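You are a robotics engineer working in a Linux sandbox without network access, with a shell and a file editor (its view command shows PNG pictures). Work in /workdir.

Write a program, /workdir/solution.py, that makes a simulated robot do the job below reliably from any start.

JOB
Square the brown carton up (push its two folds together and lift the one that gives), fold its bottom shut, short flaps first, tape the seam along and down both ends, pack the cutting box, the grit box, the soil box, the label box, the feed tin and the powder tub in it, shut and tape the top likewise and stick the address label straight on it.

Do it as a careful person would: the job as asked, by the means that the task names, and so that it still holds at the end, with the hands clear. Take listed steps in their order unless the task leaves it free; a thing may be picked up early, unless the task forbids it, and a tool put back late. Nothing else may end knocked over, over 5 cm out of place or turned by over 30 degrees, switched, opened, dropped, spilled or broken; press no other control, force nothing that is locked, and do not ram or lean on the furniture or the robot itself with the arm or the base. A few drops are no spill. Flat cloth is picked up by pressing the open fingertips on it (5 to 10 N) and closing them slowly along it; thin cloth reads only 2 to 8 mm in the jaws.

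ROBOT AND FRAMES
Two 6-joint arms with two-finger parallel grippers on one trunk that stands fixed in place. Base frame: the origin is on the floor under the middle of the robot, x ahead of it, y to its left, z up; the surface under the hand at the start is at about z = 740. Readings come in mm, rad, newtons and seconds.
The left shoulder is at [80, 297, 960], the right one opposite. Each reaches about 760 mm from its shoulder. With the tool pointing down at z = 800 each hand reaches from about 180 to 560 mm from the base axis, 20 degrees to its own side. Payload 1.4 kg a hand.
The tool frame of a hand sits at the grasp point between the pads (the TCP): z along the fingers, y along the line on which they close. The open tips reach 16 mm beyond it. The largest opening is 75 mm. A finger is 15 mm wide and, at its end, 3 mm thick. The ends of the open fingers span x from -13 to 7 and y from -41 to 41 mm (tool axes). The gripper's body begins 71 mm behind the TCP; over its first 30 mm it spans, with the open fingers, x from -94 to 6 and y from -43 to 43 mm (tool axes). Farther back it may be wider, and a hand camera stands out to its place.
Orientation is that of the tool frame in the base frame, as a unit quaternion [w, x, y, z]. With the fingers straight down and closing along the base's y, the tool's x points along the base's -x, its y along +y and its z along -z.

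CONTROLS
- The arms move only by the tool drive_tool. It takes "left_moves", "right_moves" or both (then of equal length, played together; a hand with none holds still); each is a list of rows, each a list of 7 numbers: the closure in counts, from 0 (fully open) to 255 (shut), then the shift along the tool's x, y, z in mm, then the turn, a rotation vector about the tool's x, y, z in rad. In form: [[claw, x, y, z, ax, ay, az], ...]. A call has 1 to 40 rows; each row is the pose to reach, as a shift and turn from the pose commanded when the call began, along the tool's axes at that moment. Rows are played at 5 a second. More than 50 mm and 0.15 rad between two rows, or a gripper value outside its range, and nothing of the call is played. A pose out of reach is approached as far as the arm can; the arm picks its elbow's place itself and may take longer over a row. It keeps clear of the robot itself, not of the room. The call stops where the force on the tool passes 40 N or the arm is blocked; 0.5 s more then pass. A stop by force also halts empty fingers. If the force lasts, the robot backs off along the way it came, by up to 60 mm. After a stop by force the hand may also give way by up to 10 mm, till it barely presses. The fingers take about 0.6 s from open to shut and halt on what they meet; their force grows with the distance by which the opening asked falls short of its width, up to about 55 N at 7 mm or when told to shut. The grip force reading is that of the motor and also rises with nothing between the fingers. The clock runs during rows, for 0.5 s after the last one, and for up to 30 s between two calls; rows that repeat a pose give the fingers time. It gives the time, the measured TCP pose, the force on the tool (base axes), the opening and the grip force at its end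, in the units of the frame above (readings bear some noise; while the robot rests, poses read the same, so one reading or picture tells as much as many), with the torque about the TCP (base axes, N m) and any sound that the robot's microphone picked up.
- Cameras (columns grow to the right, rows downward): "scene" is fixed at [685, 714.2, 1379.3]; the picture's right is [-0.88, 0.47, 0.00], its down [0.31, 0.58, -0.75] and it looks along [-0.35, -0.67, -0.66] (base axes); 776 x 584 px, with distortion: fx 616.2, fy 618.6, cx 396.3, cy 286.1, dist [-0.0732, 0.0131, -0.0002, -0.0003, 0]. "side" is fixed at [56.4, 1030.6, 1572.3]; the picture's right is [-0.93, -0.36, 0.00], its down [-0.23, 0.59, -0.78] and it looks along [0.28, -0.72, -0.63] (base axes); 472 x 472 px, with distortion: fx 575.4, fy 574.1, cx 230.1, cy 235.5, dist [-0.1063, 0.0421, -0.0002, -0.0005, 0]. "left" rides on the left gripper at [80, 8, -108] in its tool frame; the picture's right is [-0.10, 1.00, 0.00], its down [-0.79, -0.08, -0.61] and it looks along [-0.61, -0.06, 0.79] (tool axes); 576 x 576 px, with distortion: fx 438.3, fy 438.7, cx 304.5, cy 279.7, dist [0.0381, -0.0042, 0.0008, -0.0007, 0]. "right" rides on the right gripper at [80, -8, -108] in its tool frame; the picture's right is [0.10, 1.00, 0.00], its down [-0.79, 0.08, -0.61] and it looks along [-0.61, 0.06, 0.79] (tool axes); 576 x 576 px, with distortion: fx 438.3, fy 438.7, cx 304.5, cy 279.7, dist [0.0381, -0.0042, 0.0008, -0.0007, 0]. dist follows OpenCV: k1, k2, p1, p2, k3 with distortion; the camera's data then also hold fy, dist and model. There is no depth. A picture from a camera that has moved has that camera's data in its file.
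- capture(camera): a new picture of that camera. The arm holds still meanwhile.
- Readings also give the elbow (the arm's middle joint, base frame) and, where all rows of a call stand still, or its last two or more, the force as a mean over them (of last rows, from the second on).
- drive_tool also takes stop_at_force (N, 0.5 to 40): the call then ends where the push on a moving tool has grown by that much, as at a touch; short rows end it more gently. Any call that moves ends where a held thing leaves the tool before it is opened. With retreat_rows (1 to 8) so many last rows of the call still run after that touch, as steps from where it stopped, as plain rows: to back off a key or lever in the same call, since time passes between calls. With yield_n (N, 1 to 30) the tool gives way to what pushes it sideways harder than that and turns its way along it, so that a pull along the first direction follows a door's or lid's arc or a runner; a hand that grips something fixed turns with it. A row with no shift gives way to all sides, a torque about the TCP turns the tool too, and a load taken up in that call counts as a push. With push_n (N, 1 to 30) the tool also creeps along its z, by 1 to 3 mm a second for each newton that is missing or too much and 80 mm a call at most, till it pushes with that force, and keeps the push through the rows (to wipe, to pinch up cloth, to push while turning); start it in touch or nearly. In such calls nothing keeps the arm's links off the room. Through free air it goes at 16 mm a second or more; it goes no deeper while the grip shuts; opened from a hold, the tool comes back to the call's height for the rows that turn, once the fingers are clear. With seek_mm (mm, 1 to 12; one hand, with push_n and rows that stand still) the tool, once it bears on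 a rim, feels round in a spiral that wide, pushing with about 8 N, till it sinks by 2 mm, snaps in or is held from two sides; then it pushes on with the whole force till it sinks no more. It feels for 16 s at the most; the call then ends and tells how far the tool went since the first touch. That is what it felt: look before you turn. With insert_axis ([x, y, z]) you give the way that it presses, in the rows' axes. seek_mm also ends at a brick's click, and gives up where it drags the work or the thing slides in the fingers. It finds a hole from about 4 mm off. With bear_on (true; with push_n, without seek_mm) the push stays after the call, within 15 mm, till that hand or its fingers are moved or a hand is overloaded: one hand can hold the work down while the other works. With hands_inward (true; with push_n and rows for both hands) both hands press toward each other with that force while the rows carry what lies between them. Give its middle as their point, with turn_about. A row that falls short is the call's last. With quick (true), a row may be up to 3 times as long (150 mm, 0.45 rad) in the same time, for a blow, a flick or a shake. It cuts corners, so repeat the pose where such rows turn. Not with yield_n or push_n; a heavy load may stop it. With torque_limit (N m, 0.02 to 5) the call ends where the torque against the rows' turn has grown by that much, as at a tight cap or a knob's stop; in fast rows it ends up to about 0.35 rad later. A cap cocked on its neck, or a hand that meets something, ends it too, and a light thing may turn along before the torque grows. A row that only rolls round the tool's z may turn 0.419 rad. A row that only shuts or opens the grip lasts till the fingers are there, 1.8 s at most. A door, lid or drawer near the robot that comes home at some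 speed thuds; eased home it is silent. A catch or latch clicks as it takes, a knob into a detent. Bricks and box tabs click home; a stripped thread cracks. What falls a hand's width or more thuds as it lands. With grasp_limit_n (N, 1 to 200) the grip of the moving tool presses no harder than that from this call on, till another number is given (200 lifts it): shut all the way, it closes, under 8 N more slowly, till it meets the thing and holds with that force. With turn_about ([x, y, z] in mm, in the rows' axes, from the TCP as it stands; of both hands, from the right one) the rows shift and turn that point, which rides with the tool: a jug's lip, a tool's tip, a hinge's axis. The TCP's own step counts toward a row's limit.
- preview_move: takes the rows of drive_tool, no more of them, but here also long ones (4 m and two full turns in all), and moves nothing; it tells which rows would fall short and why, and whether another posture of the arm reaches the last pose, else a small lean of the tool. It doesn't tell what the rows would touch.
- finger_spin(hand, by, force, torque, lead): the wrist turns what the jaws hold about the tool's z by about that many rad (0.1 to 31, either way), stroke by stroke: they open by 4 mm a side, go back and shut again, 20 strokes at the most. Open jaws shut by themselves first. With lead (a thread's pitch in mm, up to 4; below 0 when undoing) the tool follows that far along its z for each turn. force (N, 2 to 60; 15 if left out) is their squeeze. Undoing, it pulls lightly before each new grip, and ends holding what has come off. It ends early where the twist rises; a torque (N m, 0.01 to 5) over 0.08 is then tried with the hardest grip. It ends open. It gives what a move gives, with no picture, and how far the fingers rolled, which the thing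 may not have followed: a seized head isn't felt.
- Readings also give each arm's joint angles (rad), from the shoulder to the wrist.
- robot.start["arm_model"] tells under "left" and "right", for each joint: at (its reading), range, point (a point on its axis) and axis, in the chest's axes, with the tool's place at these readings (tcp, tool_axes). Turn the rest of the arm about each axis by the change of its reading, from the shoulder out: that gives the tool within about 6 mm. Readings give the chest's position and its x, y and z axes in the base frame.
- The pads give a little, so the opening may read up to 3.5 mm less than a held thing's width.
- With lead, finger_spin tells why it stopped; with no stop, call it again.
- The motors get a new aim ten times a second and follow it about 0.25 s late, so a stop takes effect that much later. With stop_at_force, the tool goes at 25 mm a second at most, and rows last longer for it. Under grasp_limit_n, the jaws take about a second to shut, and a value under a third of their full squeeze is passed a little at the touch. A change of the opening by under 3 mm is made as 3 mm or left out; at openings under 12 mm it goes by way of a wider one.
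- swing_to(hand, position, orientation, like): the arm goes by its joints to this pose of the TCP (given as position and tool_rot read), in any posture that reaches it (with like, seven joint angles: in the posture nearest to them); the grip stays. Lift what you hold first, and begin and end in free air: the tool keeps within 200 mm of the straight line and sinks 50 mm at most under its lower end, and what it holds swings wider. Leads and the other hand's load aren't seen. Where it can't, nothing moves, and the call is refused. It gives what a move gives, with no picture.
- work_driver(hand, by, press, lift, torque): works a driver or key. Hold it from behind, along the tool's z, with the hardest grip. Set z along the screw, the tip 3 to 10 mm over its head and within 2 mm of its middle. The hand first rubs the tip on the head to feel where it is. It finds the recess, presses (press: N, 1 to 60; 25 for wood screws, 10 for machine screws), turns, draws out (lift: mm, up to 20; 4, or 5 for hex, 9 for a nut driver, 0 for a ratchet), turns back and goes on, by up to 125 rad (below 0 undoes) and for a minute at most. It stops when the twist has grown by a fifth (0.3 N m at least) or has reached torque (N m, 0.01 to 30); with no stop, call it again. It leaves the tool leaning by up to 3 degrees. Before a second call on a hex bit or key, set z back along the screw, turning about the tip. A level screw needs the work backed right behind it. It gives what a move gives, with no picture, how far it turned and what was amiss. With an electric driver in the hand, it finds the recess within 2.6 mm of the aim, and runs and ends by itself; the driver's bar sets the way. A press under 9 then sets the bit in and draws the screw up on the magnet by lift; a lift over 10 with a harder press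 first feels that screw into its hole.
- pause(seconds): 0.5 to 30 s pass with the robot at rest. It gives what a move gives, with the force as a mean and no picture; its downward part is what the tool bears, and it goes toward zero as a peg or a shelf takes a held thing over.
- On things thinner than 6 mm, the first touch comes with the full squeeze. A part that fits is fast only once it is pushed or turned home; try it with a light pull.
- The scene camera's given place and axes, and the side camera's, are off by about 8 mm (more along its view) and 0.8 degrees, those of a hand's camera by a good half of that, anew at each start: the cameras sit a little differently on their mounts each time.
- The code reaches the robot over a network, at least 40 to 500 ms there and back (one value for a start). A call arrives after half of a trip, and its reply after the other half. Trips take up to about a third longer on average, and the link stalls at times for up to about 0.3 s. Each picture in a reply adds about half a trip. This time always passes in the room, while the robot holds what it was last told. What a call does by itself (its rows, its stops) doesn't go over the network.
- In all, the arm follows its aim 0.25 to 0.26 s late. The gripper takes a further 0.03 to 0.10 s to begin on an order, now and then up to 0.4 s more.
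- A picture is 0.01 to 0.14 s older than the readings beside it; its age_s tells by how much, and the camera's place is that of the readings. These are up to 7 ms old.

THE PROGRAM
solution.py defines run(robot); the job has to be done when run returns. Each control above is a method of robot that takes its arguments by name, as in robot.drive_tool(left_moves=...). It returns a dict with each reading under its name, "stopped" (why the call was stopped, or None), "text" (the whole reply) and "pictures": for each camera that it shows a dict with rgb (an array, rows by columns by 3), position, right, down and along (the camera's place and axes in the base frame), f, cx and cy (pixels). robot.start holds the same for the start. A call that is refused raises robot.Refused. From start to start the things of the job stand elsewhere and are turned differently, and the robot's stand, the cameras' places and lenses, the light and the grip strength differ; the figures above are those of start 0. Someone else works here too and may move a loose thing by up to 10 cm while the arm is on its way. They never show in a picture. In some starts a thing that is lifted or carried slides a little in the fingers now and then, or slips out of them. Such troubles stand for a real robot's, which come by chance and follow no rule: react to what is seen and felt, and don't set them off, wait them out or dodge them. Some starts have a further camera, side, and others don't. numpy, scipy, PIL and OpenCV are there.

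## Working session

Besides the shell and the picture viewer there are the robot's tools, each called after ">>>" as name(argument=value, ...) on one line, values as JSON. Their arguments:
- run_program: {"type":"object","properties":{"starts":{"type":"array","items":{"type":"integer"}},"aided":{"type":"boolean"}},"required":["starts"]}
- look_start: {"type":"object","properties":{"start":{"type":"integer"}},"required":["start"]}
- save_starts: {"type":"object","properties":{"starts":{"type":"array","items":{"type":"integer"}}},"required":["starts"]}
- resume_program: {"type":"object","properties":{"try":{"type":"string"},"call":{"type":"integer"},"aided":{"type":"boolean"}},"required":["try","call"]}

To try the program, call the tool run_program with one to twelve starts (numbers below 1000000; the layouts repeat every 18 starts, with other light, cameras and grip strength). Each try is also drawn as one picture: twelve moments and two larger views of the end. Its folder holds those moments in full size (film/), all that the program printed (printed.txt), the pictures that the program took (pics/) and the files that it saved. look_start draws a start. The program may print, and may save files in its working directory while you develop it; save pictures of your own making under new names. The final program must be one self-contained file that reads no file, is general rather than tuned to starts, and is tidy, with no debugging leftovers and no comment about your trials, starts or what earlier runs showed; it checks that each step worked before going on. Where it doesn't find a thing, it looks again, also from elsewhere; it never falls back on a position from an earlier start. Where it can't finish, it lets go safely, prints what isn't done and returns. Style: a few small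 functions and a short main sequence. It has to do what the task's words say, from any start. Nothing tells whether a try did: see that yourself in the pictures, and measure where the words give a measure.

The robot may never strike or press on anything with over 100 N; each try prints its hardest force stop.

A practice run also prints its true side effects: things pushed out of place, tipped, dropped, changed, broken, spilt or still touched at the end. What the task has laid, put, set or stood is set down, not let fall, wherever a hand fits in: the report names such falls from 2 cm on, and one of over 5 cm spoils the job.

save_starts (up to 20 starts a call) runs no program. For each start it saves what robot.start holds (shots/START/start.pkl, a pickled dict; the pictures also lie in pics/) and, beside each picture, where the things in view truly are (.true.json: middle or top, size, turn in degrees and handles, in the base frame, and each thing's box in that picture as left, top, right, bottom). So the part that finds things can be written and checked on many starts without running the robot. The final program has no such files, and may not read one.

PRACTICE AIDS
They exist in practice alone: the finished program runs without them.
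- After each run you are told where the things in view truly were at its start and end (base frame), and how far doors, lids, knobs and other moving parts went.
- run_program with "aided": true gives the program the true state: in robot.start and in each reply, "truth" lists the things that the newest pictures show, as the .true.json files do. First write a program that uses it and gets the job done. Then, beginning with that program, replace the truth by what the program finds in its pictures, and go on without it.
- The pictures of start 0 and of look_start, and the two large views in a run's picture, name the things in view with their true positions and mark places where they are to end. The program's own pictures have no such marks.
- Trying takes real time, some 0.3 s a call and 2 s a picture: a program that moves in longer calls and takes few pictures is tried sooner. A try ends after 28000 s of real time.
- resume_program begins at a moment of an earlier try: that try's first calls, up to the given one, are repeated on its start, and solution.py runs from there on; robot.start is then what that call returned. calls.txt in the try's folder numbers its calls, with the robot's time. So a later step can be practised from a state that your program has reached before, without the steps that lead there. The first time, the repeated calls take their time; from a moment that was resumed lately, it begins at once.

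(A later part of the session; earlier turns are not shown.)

```bash
cd /workdir; cat src/g_turn.py src/h_shut.py; cat dev/lib.py dev/aid.py dev/exp.py dev/stub.py
```

```text
# ---------------------------------------------------------------- turning the carton between both hands

def work_spot(scene, room):
    """A level frame, y along the seam, where the carton stands free and the hands reach it well."""
    spots = A(list(itertools.product(range(372, 443, 10), range(-100, 1, 10), range(130, 147, 4))), float)
    frames = pose(spots * (1, 1, 0), turn(Z, spots[:, 2] - 90))
    cost = norm((spots - (412, -60, 138)) / (15, 25, 5)) ** 2 + crowding(frames, rim(A([90, 125])), room, 35) / 3
    cost += crowding(frames, [(a, b, 0) for a in (-25, 25) for b in (-160, 150)], room, 22) / 3
    return frames[(cost + (np.maximum(0, 105 - scene.on_table(pos(frames))) / 8) ** 2).argmin()]


def somersault(carton, place, degrees):
    """Stages from a carton on the table to one turned head over heels that stands at a place (a level frame, y along the seam)."""
    stages = [carton]
    level = pose(pos(carton.T), axes(Z, np.cross(carton.T[:3, 0] * np.sign(carton.T[1, 0]), Z)))
    own = ori(level).T @ ori(carton.T)
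    parts = np.linspace(0, 1, int(abs(degrees) / 22) + 1)
    for part, lift in [(p, 28) for p in parts] + [(1, -1)]:
        frame = between(level, place, part)
        now = carton.but(T=pose(pos(frame) * (1, 1, 0), ori(frame) @ turn(Y, part * degrees) @ own))
        lowest = min(b.T[2, 3] - np.abs(b.T[2, :3]) @ b.half for b in now.panels())
        stages.append(now.but(T=moved(now.T, (TABLE + lift - lowest) * Z)))
    return stages


def level_frame(carton):
    """The frame on the table under the carton whose y runs along the seam."""
    return pose(pos(carton.T) * (1, 1, 0), axes(Z, np.cross(seam_of(carton), Z)))


def end_paths(rig, frames, room):
    """Paths and directions for shut fingertips that bear on both end walls, on the y axis of each frame."""
    paths, ways = {}, {}
    for arm in rig.arms:
        ways[arm] = -arm.side * frames[:, :3, 1]
        places = pos(frames) - (LENGTH / 2 + CARD) * ways[arm]
        stages = [(p, 10 * w, room + [box(T, (380, LENGTH + 2 * CARD, 380))], pointing(w, 40)) for p, w, T in zip(places, ways[arm], frames)]
        paths[arm] = fingertip_path(rig, arm, stages, 8)
    return paths, ways


def carry(rig, carton, place, room, plan, squeeze, degrees=0):
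    """Takes the carton between the fingertips of both hands to a place, turning it about its seam on the way.

    The plan's rows are the part of the way, the fingertips' place across the seam and their height.
    """
    plan = A(plan, float)
    frames = between(level_frame(carton), place, plan[:, 0])
    paths, ways = end_paths(rig, frames @ pose(plan[:, 1:2] * X + (TABLE + plan[:, 2:]) * Z), room)
    forces = {arm: squeeze * way for arm, way in ways.items()}
    for arm, path in paths.items():
        arm.width, arm.point = 0, TIP
        rig.travel(arm, moved(path[0], -22 * ways[arm][0]), room + carton.panels())
    rig.move({arm: moved(path[0], -7 * ways[arm][0]) for arm, path in paths.items()}, speed=50)
    rig.settle(*rig.arms, within=1.5, tries=2)
    rig.move(at_stage(paths, [0, 0]), {arm: [0 * Z, f[0]] for arm, f in forces.items()}, speed=30, rest=2)
    lead = dict.fromkeys(paths, 0)
    for i, frame in list(enumerate(frames))[1:]:
        rig.move({arm: moved(path[i], lead[arm]) for arm, path in paths.items()}, at_stage(forces, i), speed=50)
        misses, seam = A([arm.ahead + lead[arm] for arm in paths]), frame[:3, 1]
        misses -= np.outer((misses - misses.mean(0)) @ seam, seam)
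        lead = {arm: lead[arm] - .6 * miss for arm, miss in zip(paths, misses)}
    rig.move({arm: [moved(arm.aim, -4 * ways[arm][-1]), moved(arm.aim, 25 * (Z - ways[arm][-1]))] for arm in paths}, dict.fromkeys(paths, 0 * Z), speed=60)
    T = place @ inv(frames[0]) @ carton.T
    return resting(carton.but(T=pose(pos(T), turn(place[:3, 1], degrees) @ ori(T))))


def stand_up(rig, carton, place, room):
    """Pinches the upper flap at its left edge, with the right hand as a stop across from it, and stands the tube on end."""
    left, right = rig.arms
    stages = somersault(carton, place, 90)
    k = 1 if carton.T[2, 1] > 0 else 3
    F = carton.flap(k)
    side = np.sign(F[1, 1])
    choices = A(list(itertools.product((50, 58, 66), range(-20, 21, 10), (0, 6, 12))), float)
    tilts = np.r_[1, np.linspace(1, 0, len(stages) - 2), 0]
    paths = A([c.flap(k) @ pose(side * (LENGTH / 2 - 11) * Y + choices[:, :1] * Z, turn(X, side * choices[:, 1])
                                @ turn(Z, -side * tilt * choices[:, 2]) @ axes(-side * Y, -Z)) for c, tilt in zip(stages, tilts)])
    costs = A([rig.strain(left, T, room, width=26, partner=False, point=np.zeros(3)) for T in (*paths, paths[0] @ pose(-35 * Z))])
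    best = (costs.max(0) + norm((choices - (66, 0, 0)) / (16, 20, 9)) ** 2).argmin()
    path, way = paths[:, best], -side * F[:3, 1]
    note('cost', 'pinch', costs[:, best].max())  # DEV
    edge = apply(F, (-10, -side * (LENGTH / 2 + 2), 55))
    stop = fingertip_path(rig, right, [(edge, 0 * Z, room + carton.panels(), pointing(-Z, 20))])[0]
    left.width, left.point, right.width, right.point = 26, np.zeros(3), 0, TIP
    rig.travel(right, moved(stop, 18 * way), room + carton.panels())
    rig.travel(left, moved(path[0], -45 * way), room + carton.panels())
    rig.move({left: moved(path[0], -38 * way), right: moved(stop, 4 * way)}, speed=40)
    rig.settle(left, right, within=1.5, tries=2)
    rig.move({left: path[0], right: stop}, {left: 5 * way, right: -5 * way}, speed=35)
    rig.grip(left, 0)
    rig.move({left: path[0], right: moved(stop, 50 * way + 20 * Z)}, {left: 0 * Z, right: 0 * Z})
    park(rig, right, room + carton.panels())
    left.weight, left.centre = 1.3, apply(inv(path[0]), pos(carton.T))
    for i in range(1, len(stages) - 1):
        rig.move({left: path[i]}, speed=100)
    left.weight = 0
    rig.move({left: path[-1]}, speed=40, rest=2)
    rig.grip(left, 26)
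    rig.move({left: moved(path[-1], -45 * path[-1][:3, 2])}, speed=60)
    return resting(stages[-1].folded({upper_flaps(stages[-1])[0][0]: 16}))


def bring(rig, scene, within):
    """Slides the standing carton until it is near enough to its spot."""
    for _ in range(3):
        now, height = level_frame(scene.carton), min(scene.carton.T[2, 3] - TABLE + 15, 115)
        if norm(pos(now) - pos(scene.spot)) < within and apart(ori(now), ori(scene.spot)) < within / 3:
            return
        plan = [(part, 0, height) for part in (0, .5, .9, 1, 1)]
        see_carton(rig, scene, [carry(rig, scene.carton, scene.spot, scene.room(), plan, 9 if scene.packed else 6)], corner=10)


def stand_on_end(rig, scene):
    standing = stand_up(rig, scene.carton, scene.spot @ pose(14 * Y), scene.room())
    if see_carton(rig, scene, [standing, scene.carton], corner=8, flaps=12).T[2, 2] < .5:
        raise Failed('the carton still lies on its side')


def lay_over(rig, scene):
    """Lifts the carton off its middle, so that it swings on its side."""
    plan = (0, -52, 114), (.4, -58, 152), (1, -66, 188), (1, -45, 162), (1, -22, 138)
    laid = carry(rig, scene.carton, scene.spot, scene.room(), plan, 12, 90)
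    if see_carton(rig, scene, [laid, scene.carton]).T[2, 2] > .5:
        raise Failed('the carton does not swing on its side')


def turn_upright(rig, scene):
    """Lifts the lying carton low by its open end, so that it swings on to its bottom."""
    plan = (0, -45, 52), (.3, -45, 76), (.7, -38, 112), (1, -30, 104), (1, -30, 84)
    upright = carry(rig, scene.carton, scene.spot, scene.room(), plan, 10, 90)
    if see_carton(rig, scene, [upright, scene.carton], flaps=15).T[2, 2] > -.5:
        raise Failed('the carton does not come upright')


# ---------------------------------------------------------------- folding an end shut

SHANK = A([(x, side * np.interp(d, (0, 16, 36, 51), (3, 6, 9, 15)), 16 - d) for d in range(0, 52, 4) for side in (-1, 1)
           for x in (6, np.interp(d, (0, 16, 36, 51), (-8, -17, -30, -48)))]) - TIP


def flap_stages(arm, carton, ks, k, plan, room, turns=ORIENTATIONS):
    """Stages for a fingertip on flap k while the flaps ks follow a plan of (bend, distance from the crease, force, offset)."""
    stages = []
    for bend, radius, force, offset in plan:
        now = carton.folded({j: bend + carton.flaps[j] * np.interp(bend, (45, 90), (1, 0)) * (carton.flaps[j] < 30) for j in ks})
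        F = now.flap(k)
        place = apply(F, (CARD / 2, offset * np.sign(F[1, 1]), radius))
        out, _, up = np.moveaxis(ori(F).T @ turns @ SHANK.T, 1, 0)
        sunk = np.where(up < FLAP - radius + 4, -out, 0).max(1)
        frames = links(arm.hand, joints(arm.hand, placed(place, turns, TIP))[0])
        creep = 1000 * (torques(frames, place, F[:3, 0]) * torques(frames, place, F[:3, 2])) @ (1 / STIFFNESS + GIVE)
        liking = (np.maximum(0, sunk - 5) / 2) ** 2 + (angle(turns[:, :, 2], -F[:3, 0] - .5 * Z) / 60) ** 2 + (creep / 1.2) ** 2
        stages.append((place, -(force + .01) * F[:3, 0], room + now.panels(), liking))
    return stages


def close_in(rig, paths, stages):
    """Brings shut fingertips to the start of their paths, last from outside and above."""
    for arm, path in paths.items():
        arm.width, arm.point = 0, TIP
        rig.travel(arm, moved(path[0], 15 * Z - 18 * unit(stages[arm][1][1])), stages[arm][0][2])
    rig.move({arm: path[0] for arm, path in paths.items()}, speed=60)
    rig.settle(*paths, within=2.5, tries=2)


def press_along(rig, paths, stages, steps):
    """Takes the fingertips through these of their stages, pressing harder where one falls behind."""
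    extra = dict.fromkeys(paths, 0)
    for i in steps:
        forces = {arm: stages[arm][i][1] + extra[arm] * unit(stages[arm][i][1]) for arm in paths}
        rig.move(at_stage(paths, i), forces, speed=60)
        for arm in paths:
            lag = -arm.ahead @ unit(forces[arm]) - 5
            extra[arm] = np.clip(extra[arm] + .2 * lag, 0, 9)


def seam_of(carton):
    """The level direction of the seam, toward the left."""
    return unit(carton.T[:3, 0] * (1, 1, 0)) * np.sign(carton.T[1, 0])


def upper_flaps(carton):
    """The numbers of the upper end's flaps: the short ones left and right, the long ones near and far."""
    end = 0 if carton.T[2, 2] > 0 else 4
    return ([end + k for k in ((0, 2) if carton.T[1, 0] > 0 else (2, 0))],
            [end + k for k in ((3, 1) if carton.T[0, 1] > 0 else (1, 3))])


def fold_short_flaps(rig, carton, room, bend):
    """Both hands press the short flaps in past flat and hold them there until the creases have set."""
    ks = upper_flaps(carton)[0]
    plan = [(*p, 0) for p in ((-16, 64, 0), (0, 64, 2), (20, 64, 4), (45, 64, 4.5), (70, 64, 5), (95, 62, 5), ((95 + bend) / 2, 58, 4), (bend, 54, 3.5))]
    stages = {arm: flap_stages(arm, carton, ks, k, plan, room) for arm, k in zip(rig.arms, ks)}
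    paths = {}
    for arm in rig.arms * 2:
        paths[arm] = fingertip_path(rig, arm, stages[arm], partner=paths.get(rig.other(arm)))
    close_in(rig, paths, stages)
    press_along(rig, paths, stages, range(1, len(plan)))
    rig.wait(5)
    rig.move(at_stage(paths, [6, 5, 4]), dict.fromkeys(paths, 0 * Z), speed=80)
    rig.move({arm: moved(arm.aim, 70 * Z) for arm in rig.arms})
    return carton.folded({k: bend - 50 for k in ks})


def bridge(carton):
    """The left hand laid along the far side of the seam, so that it holds both short flaps down."""
    seam = seam_of(carton)
    tip = pos(carton.T) - 74 * seam + 34 * np.cross(seam, Z) + (HEIGHT / 2 - 14) * Z
    return placed(tip, axes(-sin(51) * seam - cos(51) * Z, -Z), (6, 0, 16))


def long_flap_paths(rig, carton, room, bridged):
    """Stages and paths of the right hand on the near flap and of the left, with its jaws level and across the seam, on the far one."""
    (left, right), ks = rig.arms, upper_flaps(carton)[1]
    plan = [(*p, 30) for p in ((-16, 72, 0), (0, 72, 2), (20, 72, 5), (45, 71, 6), (68, 68, 6), (90, 64, 7))]
    turns = level_jaws(times(turn(Z, A([45, 60, 75, 90, 105, 120, 135])), seam_of(carton)), np.arange(-50, 51, 10))
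    stages = {left: flap_stages(left, carton, ks, ks[1], plan, room, turns), right: flap_stages(right, carton, ks, ks[0], plan, room)}
    paths = {left: fingertip_path(rig, left, stages[left], 3, None, turns)}
    beside = [bridge(carton)] * 4 + list(paths[left][4:]) if bridged else paths[left]
    paths[right] = fingertip_path(rig, right, stages[right], partner=beside)
    paths[left] = fingertip_path(rig, left, stages[left], 3, paths[right], turns)
    return stages, paths


def fold_long_flaps(rig, carton, room, bridged):
    """Both hands fold the long flaps; then the left spreads its fingers over the seam and holds them alone."""
    left, right = rig.arms
    left.width = right.width = 0
    stages, paths = long_flap_paths(rig, carton, room, bridged)
    if bridged:
        over = bridge(carton)
        close_in(rig, {right: paths[right]}, stages)
        rig.travel(left, moved(over, 70 * Z), room + carton.panels())
        rig.settle(left, within=2, tries=2)
        rig.move({left: over}, {left: -3 * Z}, speed=50)
        press_along(rig, {right: paths[right]}, stages, (1, 2, 3))
        rig.move({left: moved(over, 110 * Z)}, {left: 0 * Z})
        close_in(rig, {left: paths[left]}, stages)
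        press_along(rig, {left: paths[left]}, stages, (1, 2, 3))
    else:
        close_in(rig, paths, stages)
        press_along(rig, paths, stages, (1, 2, 3))
    press_along(rig, paths, stages, (4, 5))
    seam = seam_of(carton)
    across = np.cross(seam, Z) * np.sign((pos(left.aim) - pos(right.aim)) @ np.cross(seam, Z))
    rig.move({left: left.aim, right: [right.aim] + [moved(right.aim, -70 * seam)] * 2},
             {left: -10 * Z, right: [-5 * Z, -5 * Z - 3 * seam, -10 * Z]}, speed=60)
    closing = left.aim[:3, 1] * np.sign(left.aim[:3, 1] @ across)
    width = 48 / (closing @ across)
    over = moved(left.aim, -width / 2 * closing)
    rig.move({left: [left.aim, over, over]}, {left: [-4 * Z, -4 * Z - 3 * across, -16 * Z]}, speed=40, widths={left: [0, width, width]})
    rig.move({right: [right.aim, moved(right.aim, 30 * Z - 40 * right.aim[:3, 2])]}, {right: 0 * Z})
    return carton.folded({k: 90 for pair in upper_flaps(carton) for k in pair})
import glob,pickle,time,os
os.environ['OPENBLAS_NUM_THREADS']='1'
for f in sorted(glob.glob('/workdir/src/[a-y]_*.py')): exec(compile(open(f).read(),f,'exec'))
np.set_printoptions(precision=1,suppress=True,linewidth=170); cv2.setNumThreads(1)
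exec(compile(open('/workdir/dev/aid.py').read(),'aid.py','exec'))
# practice helpers
import resource,copy
LOG=Record(rig=None,gauge=np.eye(4),line=[],keep=True,quiet=False,verbose=False,flaps=0,corner=0)
def out(*a):
    flush(); print(*a)
def flush():
    if LOG.line: builtins.print('    '+' '.join(LOG.line)); LOG.line=[]
import builtins
def print(*a,**k):
    if LOG.line: l=LOG.line; LOG.line=[]; builtins.print('    '+' '.join(l))
    builtins.print(*a,**k)
def ints(v): return ' '.join(f'{x:.0f}' for x in np.ravel(v)).replace('-0','0')
_call=Rig.call
def call(s,name,**k):
    s.n=getattr(s,'n',0)+1; r=_call(s,name,**k); s.last=r; LOG.rig=s
    for t in r.get('truth',[]) if r.get('pictures') else []: s.__dict__.setdefault('truth',{})[t['name'].replace('brown carton ','')]=dict(t,n=s.n,clock=s.clock)
    if name=='drive_tool':
        extra=[l for l in r['text'].split('\n') if not l.startswith(('left_','right_','chest','clock','stops so far','left joints','right joints'))]
        for l in [l for l in extra if l.replace(', rip','')!='heard: rip']: LOG.quiet or LOG.line.append(f'<{s.n} '+(l.replace('heard: ','')[:26] if l.startswith('heard') else re.sub(r'out of reach, approached as far as the arm can: row.*?: |; short.*|the force on the tool passed its limit | \(the readings.*|; the commanded.*','',l)[:80])+'>')
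    return r
Rig.call=call
TRUE={GUN:'green tape gun',FEEDER:'address label'}
def true_numbers(rig,name):
    t=rig.truth.get(TRUE.get(name,name))
    if not t: return None
    T=pose(t['centre'],turn(Z,float(t['yaw'])+90*(name==FEEDER)))
    if name==FEEDER: T=T@inv(LABEL_AT)
    return getattr(rig,'gauge',np.eye(4))@T
def truth_of(s):
    import json; t={}
    for f in glob.glob(f'/workdir/shots/{s}/pics/*.true.json'): t.update({x['name'].replace('brown carton ',''):x for x in json.load(open(f))['things']})
    return t
def truth_carton(t):
    th=[v['now'] if k!='back wall' else 180-v['now'] for k,v in t.items() if k.endswith('wall')]
    c=Carton(pose(),np.mean(th) if th else 2); P=[];Q=[]
    for k,n in enumerate(('right','back','left','front')):
        key=n+' wall' if n!='front' else 'brown carton'
        if key in t: P.append(pos(c.wall(k))); Q.append(t[key]['centre'])
        for j,e in ((k,'bottom'),(k+4,'top')):
            if f'{n} {e} flap' in t:
                v=t[f'{n} {e} flap']; c.flaps[j]=v['now']; P+=[pos(c.flap(j)),apply(c.flap(j),43*Z)]; Q+=[v['pivot'],v['centre']]
    P,Q=A(P),A(Q); R=Rotation.align_vectors(Q-Q.mean(0),P-P.mean(0))[0].as_matrix(); c.T=pose(Q.mean(0)-R@P.mean(0),R); return c
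def true_carton(rig,shoot=False):
    if shoot: [rig.shoot(c) for c in rig.fixed]
    last=max(v.get('clock',0) for v in rig.truth.values()); t={k:v for k,v in rig.truth.items() if v.get('clock',0)>last-(.1 if shoot else 9)}; c=truth_carton(t)
    for j in range(8):
        k=('right','back','left','front')[j%4]+(' bottom flap',' top flap')[j//4]
        if k not in t and k in rig.truth: c.flaps[j]=rig.truth[k]['now']
    c.T=getattr(rig,'gauge',np.eye(4))@c.T; return c
def slim(shots):
    o=[]
    for s in shots:
        c=copy.copy(s); c.__dict__={k:v for k,v in vars(s).items() if k not in('spots','looks')}; c.rgb=cv2.imencode('.png',s.rgb)[1]; o.append(c)
    return o
def fat(shots):
    for s in shots: s.rgb=cv2.imdecode(s.rgb,1)
    return shots
def keep(kind,shots,**d):
    rig=LOG.rig
    if LOG.keep and len(shots)<20: pickle.dump(Record(shots=slim(shots),**d),open(f'/workdir/dev/looks/{rig.tag}_{rig.n:04}_{kind}.pkl','wb'))
def note(kind,*a):
    rig=LOG.rig
    if rig is None: return
    has=bool(getattr(rig,'truth',None)) and hasattr(rig,'gauge')
    try:
        if kind=='cost':
            if a[1]>4 or LOG.verbose or len(a)>2 or a[0][-1]=='>': LOG.line.append(f'{a[0]}:{a[1]:.0f}'+(f'({ints(a[2])})' if len(a)>2 else ''))
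        elif kind=='thing':
            name,n,q,shots=a; T=true_numbers(rig,name) if has else None
            e=[0,0,0] if T is None else [*(n[:2]-pos(T)[:2]),0 if SIZES[name][0]==SIZES[name][1] else (n[2]-heading(T[:3,0])+90)%180-90]
            if len(shots)<20 and (np.abs(e).max()>2.5 or q<.22 or LOG.verbose): LOG.line.append(f'[{name[:7]} {rig.n} e{ints(e)} q{100*q:.0f}/{len(shots)}]')
            keep('thing',shots,name=name,found=n,quality=q,true=T)
        elif kind=='carton':
            c,guess,q,shots=a; t=true_carton(rig) if has else c; up=slice(0,4) if c.T[2,2]>0 else slice(4,8); lyingc=abs(c.T[2,2])<.5
            e=norm(pos(c.T)-pos(t.T))>4 or apart(ori(c.T),ori(t.T))>1.5 or q<.55; g=norm(pos(guess.T)-pos(t.T))>9 or apart(ori(guess.T),ori(t.T))>4
            if not(e or g or LOG.verbose or not has): LOG.line.append(f'c{rig.n}'+(f'({ints(pos(t.T)[:2])} h{heading(t.T[:3,0])%180:.0f} k{t.corner:.0f}'+('' if lyingc else f' f{ints(t.flaps[up])}')+')' if abs(t.flaps-LOG.flaps).max()>6 or abs(t.corner-LOG.corner)>6 else '')); LOG.flaps,LOG.corner=t.flaps,t.corner
            else: out(f'  c{rig.n} at {ints(pos(t.T)[:2])} h{heading(t.T[:3,0])%180:.0f} k{t.corner:.0f}'+(f' f[{ints(t.flaps)}]' if t.corner>20 else '')+f' | guess {ints((pos(guess.T)-pos(t.T)))} r{apart(ori(guess.T),ori(t.T)):.0f} | seen {ints(pos(c.T)-pos(t.T))} r{apart(ori(c.T),ori(t.T)):.0f} k{c.corner-t.corner:.0f}'+('' if lyingc else f' f[{ints((c.flaps-t.flaps)[up])}]')+f' q{100*q:.0f}/{len(shots)}')
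            keep('carton',shots,found=c,guess=guess,quality=q,true=t)
        elif kind=='tape':
            LOG.line.append(f'[tape '+' '.join(''.join(str(min(9,int(10*v))) for v in r) for r in a[0])+']'); keep('tape',a[2],carton=a[1])
        elif kind=='label':
            LOG.line.append(f'[label {ints(a[0])} q{100*a[1]:.0f}]'); keep('label',a[2],found=a[0],quality=a[1])
        elif kind=='grip':
            if abs(a[1]-a[2])>3.5: LOG.line.append(f'[grip {a[0]} {a[1]:.0f}/{a[2]:.0f}]')
        else: LOG.line.append(f'[{kind} '+' '.join(ints(x) if not isinstance(x,str) else x for x in a)+']')
    except Exception as e: out('note failed',kind,repr(e))
def stamp(r): return f"{r.get('clock',0):.2f}_{r['left_position'][0]:.1f}_{r['right_position'][0]:.1f}"
def save(rig,scene,i,**more):
    if 'left_position' not in rig.last or 'clock' not in rig.last: rig.wait(.5)
    d={k:v for k,v in vars(rig).items() if k not in('robot','last','shots')}; pickle.dump((d,scene,i,more),open(f'/workdir/dev/states/{rig.tag}_{i}_{rig.n}_{stamp(rig.last)}.pkl','wb'))
def load(robot,pat=None):
    fs=sorted(glob.glob(f'/workdir/dev/states/{pat or "*"}.pkl'),key=os.path.getmtime)[::-1]; num=lambda s:A(s.split('_')[-3:],float)
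    f=fs[0] if pat else min(fs,key=lambda f:norm(num(f[:-4])-num(stamp(robot.start))))
    if not pat: print('=== load',os.path.basename(f),stamp(robot.start))
    d,scene,i,more=pickle.load(open(f,'rb')); rig=Rig.__new__(Rig); rig.__dict__.update(d); rig.robot=robot; rig.heard=set(); rig.errors={n:rig.error[k] for n,k in SLOTS.items()}; [setattr(a,'error',rig.errors[a.hand]) for a in rig.arms]
    if robot: rig.take(robot.start); rig.last=robot.start
    LOG.rig=rig; return rig,scene,i
def begin(robot):
    if robot.start.get('clock',0)>0: return load(robot)
    rig=Rig(robot); rig.truth={t['name'].replace('brown carton ',''):dict(t,n=0) for t in robot.start.get('truth',[])}
    cam=robot.start['pictures']['scene']['position']; rig.tag=f'{int(round(cam[0]*10))}'
    scene=find_things(rig); c=pos(scene.carton.T)
    lay=int(np.argmin([norm(A(truth_of(i).get('brown carton',{'centre':[0]*3})['centre'])[:2]+[0,-85]-c[:2])+sum(norm(A(truth_of(i)[n]['centre'])-pos(scene.things[n].T)) if n in truth_of(i) else 15 for n in GOODS) for i in range(18)]))
    rig.tag=f'{lay:02}-{rig.tag}'
    if rig.truth:
        names=[n for n in SIZES if true_numbers(rig,n) is not None and n!=FEEDER]; f=A([pos(scene.things[n].T) for n in names]+[c]); t=A([pos(true_numbers(rig,n)) for n in names]+[pos(true_carton(rig).T)]); f[:,2]=t[:,2]=0
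        R=Rotation.align_vectors(f-f.mean(0),t-t.mean(0))[0].as_matrix(); rig.gauge=pose(f.mean(0)-R@t.mean(0),R); worst=norm(apply(rig.gauge,t)-f).max()
    else: worst=0
    out(f'=== {rig.tag} cams {rig.fixed} y{cam[1]:.0f} worst {worst:.0f} near {scene.near:.0f}'); return rig,scene,0
def play(robot,stop=99,retry=True):
    t0=time.time(); rig,scene,first=begin(robot)
    try:
        for i,step in list(enumerate(STEPS))[first:stop]:
            save(rig,scene,i); out(f'{i} {step.__name__} @{rig.n}'); persist(rig,scene,step) if retry else step(rig,scene)
        save(rig,scene,min(stop,len(STEPS)))
        if stop>=len(STEPS): clear_hands(rig,scene)
        out('DONE',end:='')
    except Failed as e: out('FAILED',rig.n,repr(e))
    finally: out(f'  end @{rig.n} sim {rig.clock:.0f} real {time.time()-t0:.0f} cpu {time.process_time():.0f} mem {resource.getrusage(0).ru_maxrss//1024}')
    return rig,scene
def snap(rig,c):
    p=rig.shoot(c); rig.__dict__.setdefault('shots',[]).append(p); return p
def sheet(ps,cols=4,h=400,name='a'):
    ims=[np.ascontiguousarray((p.rgb if hasattr(p,'rgb') else p)[...,::-1]) for p in ps]; ims=[cv2.resize(i,(i.shape[1]*h//i.shape[0],h),interpolation=cv2.INTER_AREA) for i in ims]
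    rows=[np.hstack(ims[i:i+cols]) for i in range(0,len(ims),cols)]; w=max(r.shape[1] for r in rows)
    cv2.imwrite(f'/workdir/pics/{name}.png',np.vstack([np.pad(r,((0,0),(0,w-r.shape[1]),(0,0))) for r in rows]))
def drawn(shot,*sets):
    im=shot.rgb.copy()
    for bs,col in sets:
        for b in bs:
            P=shot.project(apply(b.T,A(list(itertools.product((-1,1),repeat=3)))*b.half)); cv2.polylines(im,[cv2.convexHull(np.int32(P.clip(-3000,3000)))],True,col)
    return im
def looks(pat):
    for f in sorted(glob.glob(f'/workdir/dev/looks/{pat}.pkl')):
        d=pickle.load(open(f,'rb')); fat(d.shots); d.file=os.path.basename(f)[:-4]; yield d
def brief(rig,tag='',*arms):
    out(f'{tag} [{rig.n}]',' | '.join(f"{a.hand[0]} {ints(apply(a.T,a.point))} e{ints(apply(a.T,a.point)-apply(a.aim,a.point))} r{apart(ori(a.T),ori(a.aim)):.0f} F{ints(a.felt)} w{a.opening:.0f}" for a in arms or rig.arms))
def dirs(p): return [(int(heading(T[:3,2])),int(angle(T[:3,2],-Z)),int(heading(T[:3,0]))) for T in p]
def dataset(pat="*",k=0,n=1):
    for f in sorted(glob.glob(f"/workdir/dev/set/{pat}.pkl"))[k::n]: yield pickle.load(open(f,'rb'))
def trace(cams=(),split=True,when=lambda rig:True):
    """prints the state after every stage of every move"""
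    _move=Rig.move
    def move(s,paths,forces=None,widths=None,**k):
        n=max(len(np.reshape(p,(-1,4,4))) for p in paths.values())
        if not when(s) or (n>9 and not forces): return _move(s,paths,forces,widths=widths,**k)
        for i in range(n) if split else [None]:
            pick=lambda d,sh:d and {a:(v if i is None else np.broadcast_to(v,(n,)+sh)[i]) for a,v in d.items()}
            r=_move(s,pick(paths,(4,4)),pick(forces,(3,)),widths=pick(widths,()),**k)
            t=true_carton(s,True); [snap(s,c) for c in cams]
            brief(s,f'{ints(pos(t.T))} h{heading(t.T[:3,0])%180:.0f} k{t.corner:.0f}'+(f' f[{ints(t.flaps[:4] if t.T[2,2]>0 else t.flaps[4:])}]' if abs(t.T[2,2])>.5 else ''),*paths)
            if r: return r
    Rig.move=move
def gun_state(rig,tag=''):
    rig.shoot('scene'); t=rig.truth['green tape gun']; G=inv(rig.right.T@inv(rig.right.hold))@rig.gauge
    c,h=apply(G,t['centre']),apply(G,t['handles'][0]); out(f'  {tag} @{rig.n} t{rig.clock:.0f} gun {ints(c)} handle {ints(h)} droop {np.degrees(np.arctan2(h[2]-c[2],c[0]-h[0])):.1f} tilt {t.get("tilt")} w{rig.right.opening:.1f} f{rig.last.get("right_grasp_force")}'+('' if t['n']==rig.n else ' old'))
from lib import *
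import lib
def run(robot):
    rig,scene,i=load(robot); a=rig.right; left=rig.left; carton=scene.carton
    take_gun(rig, scene, TAPING_GRIP); gun_state(rig)
    rig.travel(a, roller_path(rig, carton, (-END - 20, -57, 84))[0], scene.boxes(GUN), rest=1); check_gun(rig); gun_state(rig)
    rig.move({left:left.aim},{left:-22*Z}); rig.settle(a); hold=a.hold
    LOG.quiet=True
    for f,slope,yaw,droop,down in ((6,84,0,0,0),(6,84,5,0,0),(6,84,-5,0,0),(6,79,0,0,0),(6,90,0,0,0),(3.5,84,0,0,0),(6,84,0,7,0),(3.5,84,5,0,8),(6,84,9,0,0)):
        carton=true_carton(rig,True); carton.T=pose(pos(carton.T),ori(level_frame(carton))@turn(Z,90.))
        a.hold=pose(ROLLER_AT,turn(X,float(yaw))@turn(Y,float(droop)))@pose(-ROLLER_AT)@hold; log=[]
        def r(*row,**k):
            rig.heard.clear(); roll(rig,carton,row,**k); log.append(''.join(w[0] for w in rig.heard) or '-')
        r(-END-15,-57-0,slope); r(-END-2,-57+down,slope); r(-END,-57,slope,along=f); r(-END,-24,slope,along=f); e=a.ahead; r(-END-4,-24,slope); r(-END-3,5,slope)
        for o in (15,30,45,65):
            r(-END-o,5,slope)
            if 's' in log[-1]: break
        out(f,slope,yaw,droop,down,' '.join(log),ints(ori(level_frame(carton)).T@e),ints(pos(carton.T)),ints(heading(carton.T[:3,0]))); LOG.line=[]
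    flush()
import sys; sys.path.insert(0,'/workdir/dev')
def run(robot):
    import contextlib, traceback, os
    with open(f'/workdir/dev/log_{os.getpid()}.txt','a',buffering=1) as f, contextlib.redirect_stdout(f):
        try:
            import exp
            exp.run(robot)
        except Exception: traceback.print_exc(file=f)
```

```bash
cd /workdir; cat src/j_pack.py src/k_label.py
```

```text
# ---------------------------------------------------------------- packing

# The places in the carton: away from the robot, and along the seam.
GOODS = {'powder tub': (17, -93), 'label box': (-4, 26), 'feed tin': (54, -49),
         'soil box': (-52, -69), 'cutting box': (-57, 34), 'grit box': (53, 25)}


def spins(item):
    """The turns that leave an item as it is."""
    return pose(R=turn(Z, np.arange(0, 360, 20 if item.half[0] == item.half[1] else 180)))


def grips(item):
    """Hand poses in an item's frame, and how ill each suits."""
    length, width, height = item.half
    ways = A(list(itertools.product(np.r_[-56, -48, -42, -36, -30:31:10], np.unique(A([-1, -.5, 0, .5, 1]) * (length - 12) * (length > width)))))
    points = ways[:, 1:] * X + max(height - 12, 5) * Z
    return placed(points, turn(Y, ways[:, 0]) @ DOWN, (-1, 0, 7)), norm(ways / (50, 40)) ** 2


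def reach_costs(rig, arm, poses, boxes, width):
    return rig.strain(arm, poses.reshape(-1, 4, 4), boxes, width=width, partner=False, point=BEYOND).reshape(poses.shape[:-2])


def open_for(item):
    return min(75, 2 * item.half[1] + 30)


def table_holds(rig, arm, item, frames, room, rolls=(0,)):
    """For an item at each of the frames and each grip: the best hand pose and its cost."""
    rolls = np.repeat(rolls, len(spins(item)))
    stances = np.resize(spins(item), (len(rolls), 4, 4)) @ placed(5 * Z, turn(X, rolls), 5 * Z)
    poses = (frames[:, None] @ stances)[:, None] @ grips(item)[0][:, None]
    costs = np.maximum(*[reach_costs(rig, arm, moved(poses, lift * Z), room, open_for(item)) for lift in (0, 55)]) + (rolls / 8) ** 2
    return np.take_along_axis(poses, costs.argmin(2)[..., None, None, None], 2)[:, :, 0], costs.min(2)


def shaft(carton):
    """Thick walls round the inside of the open carton."""
    return [box(carton.wall(k) @ pose((15 - CARD / 2, 0, np.sign(carton.T[2, 2]) * FLAP / 2)), (30, (WIDTH, LENGTH)[k % 2], HEIGHT + FLAP))
            for k in range(4)]


def packing_paths(rig, arm, item, carton, boxes):
    """For each grip the best way down between the flaps to the item's place, and its cost."""
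    (across, along), (_, width, height), frame = GOODS[item.name], item.half, level_frame(carton)
    side, rolls, (holds, dislike) = np.sign(across), A([0, 9, 18]), grips(item)
    edge = (across - side * width, along, TABLE + 9)
    rests = frame @ placed(A(edge), turn(Y, -side * rolls), (-side * width, 0, -height)) @ pose(R=turn(Z, 90))
    finals = (rests[:, None] @ spins(item)).reshape(-1, 4, 4) @ holds[:, None]
    sides, ends = boxes + shaft(carton)[1::2], shaft(carton)[::2]
    costs = sum(reach_costs(rig, arm, finals, near, 2 * width + 8) for near in (sides, ends)) + np.repeat(rolls / 18, len(spins(item)))
    picks = np.argsort(costs, axis=1)[:, :2]
    finals, costs = np.take_along_axis(finals, picks[..., None, None], 1), np.take_along_axis(costs, picks, 1)
    lifts, shifts, leans = A([(220, 1, 1), (145, 1, .6), (85, 1, .2), (46, 0, 0), (0, 0, 0)]).T[..., None]
    outward = np.cross(unit(pos(frame) - (60, 300 * arm.side, 0)), Z)
    paths = A([pose(pos(finals)[:, :, None] + lifts * Z + shifts * times(ori(frame), (-.4 * across, shift, 0)),
                    rot(np.radians(lean * leans) * outward) @ ori(finals)[:, :, None]) for shift in (-20, 0, 20) for lean in (0, 25)])
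    paths = np.moveaxis(paths, 0, 1).reshape(len(holds), -1, 5, 4, 4)
    costs = np.tile(costs, 6) + reach_costs(rig, arm, paths[:, :, :3], sides + ends, 2 * width + 8).max(2) + np.repeat([0, .3] * 3, 2)
    return paths[np.arange(len(holds)), costs.argmin(1)], costs.min(1) + dislike


def spare_places(scene, item, keep_off, near, count):
    """Free places for an item on the table, those nearest to a point first, and how cramped they are."""
    spots = A(list(itertools.product(range(200, 681, 20), range(-100, 501, 20), (0,) if len(spins(item)) > 2 else (0, 45, 90, 135))), float)
    frames = flat_pose(spots, item.T[2, 3])
    points = apply(frames[:, None], rim(item.half))
    cramped = (np.maximum(0, 26 - clearance(points, scene.boxes(item.name), table=False).min(1)) / 8) ** 2
    cramped += (np.maximum(0, -clearance(points, keep_off, table=False).min(1)) / 4) ** 2 + (np.maximum(0, -scene.on_table(points).min(1)) / 4) ** 2
    cramped += norm(pos(frames) - near) / 200
    best = np.argsort(cramped)[:count // len(spins(item))]
    return frames[best], cramped[best]


def table_takes(rig, item, boxes):
    return {arm: table_holds(rig, arm, item, item.T[None], boxes, (0, -9, 9, -17, 17)) for arm in rig.arms}


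def plan_shift(rig, scene, item, takes, keep_off, near, inward=None):
    """An arm, its grip and its path to a spare place, from where the item is easy to take again or to pack."""
    frames, cramped = spare_places(scene, item, keep_off, near, 200)
    puts, options = {arm: table_holds(rig, arm, item, frames, scene.boxes(item.name)) for arm in rig.arms}, []
    onward = np.min([(puts[arm][1] + (inward[arm] if inward else grips(item)[1])).min(1) for arm in rig.arms], axis=0)
    for arm, (poses, costs) in takes.items():
        total = costs + puts[arm][1] + (onward + cramped)[:, None] + grips(item)[1]
        i, k = np.unravel_index(total.argmin(), total.shape)
        path = moved(puts[arm][0][i, k], A([[55], [1]]) * Z)
        options.append(Record(cost=total[i, k] + 4, arm=arm, grip=inv(item.T) @ poses[0, k], path=path, place=frames[i]))
    return min(options, key=lambda o: o.cost)


def plan_packing(rig, scene, item):
    """An arm, its grip and its path into the carton, or else to a place from where the item can be packed."""
    takes, options, inward = table_takes(rig, item, scene.boxes(item.name)), [], {}
    for arm, (poses, costs) in takes.items():
        paths, inward[arm] = packing_paths(rig, arm, item, scene.carton, scene.room(item.name) + scene.packed)
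        k = (costs[0] + inward[arm]).argmin()
        options.append(Record(cost=costs[0, k] + inward[arm][k], arm=arm, grip=inv(item.T) @ poses[0, k], path=paths[k], place=None))
    if min(o.cost for o in options) > 13:
        options.append(plan_shift(rig, scene, item, takes, [], pos(scene.carton.T), inward))
    return min(options, key=lambda o: o.cost)


def packed_box(item, carton):
    across, along = GOODS[item.name]
    return box(level_frame(carton) @ pose((across, along, TABLE + 8 + item.half[2]), turn(Z, 90)), 2 * item.half - 8)


def easiest(rig, scene, names):
    """The item that is easiest to take, with a liking for the order of the names."""
    def cost(item):
        return min((table_holds(rig, arm, item, item.T[None], scene.boxes(item.name), (0, -17, 17))[1][0] + grips(item)[1]).min()
                   for arm in rig.arms) + 2 * names.index(item.name)
    return min((scene.things[name] for name in names), key=cost)


def grasp(rig, scene, arm, name, grip, width, force):
    """Takes a thing with the hand at a pose in its frame, if it is still in its place; otherwise finds it anew."""
    item = scene.things[name]
    arm.width, arm.point = min(75, width + 30), np.zeros(3)
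    rig.travel(arm, moved(item.T @ grip, 55 * Z), scene.boxes(), rest=1)
    seen = refit([rig.shoot(arm.hand)], item)
    if seen and norm(pos(seen.T) - pos(item.T)) < 12 and apart(ori(seen.T), ori(item.T)) < 10:
        item.T = between(item.T, seen.T, .7)
        rig.move({arm: moved(item.T @ grip, 28 * Z)}, speed=80)
        rig.settle(arm, within=1.5, tries=2)
        rig.move({arm: item.T @ grip}, speed=50)
        rig.settle(arm, within=2, tries=1)
        rig.grip(arm, 0, grasp_limit_n=force)
        note('grip', name, arm.opening, width)  # DEV
        arm.least, arm.hold = width - 9, grip @ pose(pos(inv(item.T @ grip) @ arm.T) * (1, 0, 1))
        if abs(arm.opening - width) < 7:
            return True
        rig.grip(arm, min(75, width + 30), grasp_limit_n=200)
        rig.move({arm: moved(arm.aim, 55 * Z)})
    see_thing(rig, scene, name)
    return False


def ease_down(rig, arm, goal):
    """Lowers what is held; if it lands on a neighbour, feels round for the gap."""
    rig.move({arm: moved(goal, 12 * Z)}, speed=40, rest=1)
    for bearing in range(0, 720, 80):
        height = arm.T[2, 3] - goal[2, 3]
        if height < 19:
            break
        note('feel', round(height))  # DEV
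        rig.move({arm: moved(goal, (height - 12) * Z + times(turn(Z, bearing), (8 + bearing / 60) * X))}, speed=40, rest=1)
    rig.move({arm: moved(arm.aim, (max(goal[2, 3], arm.T[2, 3] - 19) - arm.aim[2, 3]) * Z)}, speed=40, rest=1)


def transfer(rig, scene, item, plan):
    """Takes an item and sets it down at the end of the plan's path."""
    arm, (length, width, height) = plan.arm, item.half
    note('cost', item.name[:4] + arm.hand[0] + ('' if plan.place is None else '>'), plan.cost)  # DEV
    if not grasp(rig, scene, arm, item.name, plan.grip, 2 * width, 9):
        return
    arm.load = [(*apply(inv(plan.grip), x * (length - width) * X), np.hypot(width, height)) for x in (-1, 0, 1)]
    rig.move({arm: moved(arm.aim, 55 * Z)}, speed=100)
    rig.travel(arm, plan.path[0], scene.boxes(item.name), speed=170)
    if plan.place is None:
        rig.move({arm: plan.path[:-2]}, speed=90)
    rig.move({arm: plan.path[-2]}, speed=60)
    rig.settle(arm, within=2, tries=2)
    ease_down(rig, arm, plan.path[-1])
    arm.load = []
    rig.grip(arm, 2 * width + 8, grasp_limit_n=200)
    rig.move({arm: plan.path[-2::-1]}, speed=90)
    if plan.place is None:
        scene.packed.append(packed_box(scene.things.pop(item.name), scene.carton))
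    else:
        item.T = plan.place


def pack(rig, scene):
    bring(rig, scene, 22)
    for _ in range(24):
        names = [name for name in GOODS if name in scene.things]
        if not names:
            return
        item = easiest(rig, scene, names)
        plan = plan_packing(rig, scene, item)
        park(rig, rig.other(plan.arm), scene.boxes())
        transfer(rig, scene, item, plan)
        see_carton(rig, scene, shift=40, flaps=10)
    raise Failed('not all goods are packed')


def working_zone(scene, goal):
    """Boxes round where the carton and the hands will pass."""
    flat = [box(T, (450, 200, 300)) for T in between(scene.carton.T, goal.T, (.5, 1))] + [box(goal.T, (510, 200, 120))]
    return flat + [box(scene.spot @ pose((x, y, TABLE)), (across, along, 200)) for x, y, across, along in ((-35, 0, 330, 290), (0, -5, 94, 354))]


def make_room(rig, scene):
    """Lays the gun ready and moves goods out of the carton's way."""
    fixed = scene.room(GUN, *GOODS)
    scene.spot = work_spot(scene, fixed)
    zone = working_zone(scene, elbow_room(scene, fixed))
    shift_gun(rig, scene, handy_place(rig, scene, zone))
    park(rig, rig.right, scene.boxes())
    for _ in range(8):
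        names = [name for name, item in scene.things.items() if name in GOODS and clearance(apply(item.T, rim(item.half)), zone, False).min() < -10]
        if not names:
            return
        item = easiest(rig, scene, names)
        plan = plan_shift(rig, scene, item, table_takes(rig, item, scene.boxes(item.name)), zone, pos(item.T))
        if norm(pos(plan.place) - pos(item.T)) < 15:
            return
        transfer(rig, scene, item, plan)


# ---------------------------------------------------------------- the address label
# Its frame lies in its middle: x from the end that juts out of the feeder along its length, z up.

BITE = (13 - LABEL[0] / 2) * X
PICKING = A([(-35, 0, 0), (0, 0, 0), (0, 0, 8), (-12, 0, 30), (-40, 0, 60), (-70, 0, 90)], float)
LAYING = A([(10, 60, 14), (9, 38, 14), (2, 22, 22), (-3, 14, 26)], float)       # run, rise and the hand's pitch


def label_grip(pitch, slant):
    """The hand's pose in the label's frame, with one finger over and one under its free end."""
    return placed(BITE, turn(Z, slant) @ turn(Y, pitch) @ axes(X, Y), TIP)


def picking_path(rig, scene):
    """The hand's poses that pinch the label and draw it off the feeder, and their slant to it."""
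    ways = A(list(itertools.product(range(20, 41, 3), range(-24, 25, 6))), float)
    label = scene.things[FEEDER].T @ LABEL_AT
    paths, body = label @ pose(PICKING)[:, None] @ label_grip(*ways.T), box(label @ pose((30, 0, -40)), (110, 120, 75))
    costs = reach_costs(rig, rig.right, paths, scene.room(FEEDER) + [body], 30).max(0) + norm((ways - (25, 0)) / (8, 10)) ** 2
    note('cost', 'pick', costs.min(), ways[costs.argmin()])  # DEV
    return paths[:, costs.argmin()], ways[costs.argmin(), 1]


def label_place(frame):
    """Where the label belongs on a carton that stands at a level frame: along the middle of the far long flap."""
    return frame @ pose((FLAP / 2, 0, TABLE + HEIGHT + CARD), turn(Z, 90.))


def laying_path(place, slant):
    """The hand's poses that let the label's drooping end touch first and then lower the rest."""
    return place[..., None, :, :] @ pose(LAYING[:, :1] * X + LAYING[:, 1:2] * Z) @ label_grip(LAYING[:, 2], slant)


def labelling_spot(rig, scene):
    """A place for the carton that is clear of the hand at the feeder and handy for laying the label."""
    path, slant = picking_path(rig, scene)
    spots = A(list(itertools.product(range(340, 461, 15), range(-30, 121, 15), range(92, 114, 7))), float)
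    frames, balls = flat_pose(spots - (0, 0, 90), 0), rig.right.balls(30)
    hand = apply(inv(frames)[:, None, None], ball_centres('right', joints('right', path)[0], balls))
    free = (clearance(hand, [box(pose(TABLE * Z), (180, 250, 210))], table=False) - balls[:, 4]).min((1, 2))
    cost = reach_costs(rig, rig.right, laying_path(label_place(frames), slant), scene.room(), 0).max(1) + (np.maximum(0, 25 - free) / 6) ** 2
    cost += crowding(frames, rim(A([90, 160])), scene.room(), 25) + (np.maximum(0, 95 - scene.on_table(pos(frames))) / 8) ** 2
    cost += norm((spots - (390, 20, 100)) / (50, 60, 15)) ** 2
    note('cost', 'lay', cost.min(), spots[cost.argmin()])  # DEV
    return frames[cost.argmin()]


def take_label(rig, scene):
    arm = rig.right
    see_thing(rig, scene, FEEDER)
    path, slant = picking_path(rig, scene)
    arm.width, arm.point = 30, TIP
    rig.travel(arm, path[0], scene.boxes())
    rig.settle(arm)
    rig.move({arm: path[1]}, speed=40)
    rig.settle(arm, tries=2)
    rig.move({arm: path[2]}, widths={arm: 0}, rest=4)
    rig.move({arm: path[3:]}, speed=50)
    arm.load, arm.least = [(0, 0, 60, 40), (0, 0, 95, 40)], -9
    return slant


def label_in_hand(rig, scene, slant):
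    """How the label lies in the fingers, against how it should."""
    due = rig.right.T @ inv(label_grip(0., slant))

    def finder(shots):
        numbers, quality = fit(shots, lambda n: [outline('white', due @ placed(BITE, turn(Y, n[:, 3]), BITE) @ flat_pose(n, 0), LABEL, 5)],
                               (0, 0, 0, 11), (12, 20, 14, 14), (1, 1, 1, 1), (7, 4, 2.5, 1.6), (6, 12, 8, 8))
        note('label', numbers, quality, shots)  # DEV
        return Record(T=flat_pose(numbers, 0)) if quality > .2 else None
    return seek(rig, scene, 'address label', pos(due), finder, arms=[rig.left], distance=330).T


def dab(rig, arm, R, points, stay=False):
    """Presses the fingertips on each of the points."""
    path = placed(np.repeat(points, 3, 0) + np.tile([8, 0, 8], len(points))[:, None] * Z, R, TIP)
    forces = np.tile([0, -7, 0], len(points))[:, None] * Z
    rig.move({arm: path[:len(path) - stay]}, {arm: forces[:len(path) - stay]}, speed=60)


def stick_label(rig, scene, slant):
    """Lays the label down; the left hand presses it on while the right lets go."""
    left, right = rig.arms
    place, boxes = label_place(level_frame(scene.carton)), scene.boxes()
    rig.travel(right, laying_path(place, slant)[0], boxes, speed=120)
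    rig.settle(right)
    path = laying_path(place @ inv(label_in_hand(rig, scene, slant)), slant)
    right.load = []
    for T in path:
        rig.move({right: T}, speed=30)
        rig.settle(right, tries=2)
    spots = apply(place, np.linspace(47, -47, 7)[:, None] * X)
    turns = level_jaws(place[:3, 1], np.arange(-40, 41, 10))
    left.width, left.point = 38, TIP
    costs = sum(rig.strain(left, placed(p, turns, TIP), boxes, -7 * Z) for p in spots[[0, 3]]) + (angle(turns[:, :, 2], -Z) / 20) ** 2
    R = turns[costs.argmin()]
    rig.travel(left, placed(spots[0] + 25 * Z, R, TIP), boxes)
    dab(rig, left, R, spots[:4], stay=True)
    rig.move({right: path[-1]}, widths={right: 8}, rest=3)
    rig.move({right: moved(path[-1], A([-25 * place[:3, 0], 35 * Z - 60 * place[:3, 0]]))}, speed=30)
    park(rig, right, boxes)
    dab(rig, left, R, spots[3:])
    rig.move({left: moved(left.aim, 50 * Z)})


def label_carton(rig, scene):
    bring(rig, scene, 15)
    stick_label(rig, scene, take_label(rig, scene))
    place = label_place(level_frame(see_carton(rig, scene, shift=40)))

    def finder(shots):
        numbers, quality = fit(shots, lambda n: [outline('white', place @ flat_pose(n, 0), LABEL, 5)], (0, 0, 0), (60, 60, 45), (1, 1, 1))
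        note('label', numbers, quality, shots)  # DEV
        return Record(shift=norm(numbers[:2]), turn=abs(numbers[2])) if quality > .2 else None
    off = seek(rig, scene, 'label on the carton', pos(place), finder, arms=[rig.left], distance=330)
    if off.shift > 20 or off.turn > 8:
        raise Failed(f'the label sits {off.shift:.0f} mm and {off.turn:.0f} degrees off')


def put_gun_back(rig, scene):
    """Moves the carton over to where it is to be labelled and the gun to its own place."""
    handy, scene.things[GUN].T = scene.things[GUN].T, scene.home
    scene.spot = labelling_spot(rig, scene)
    scene.things[GUN].T = handy
    bring(rig, scene, 15)
    shift_gun(rig, scene, scene.home)
```

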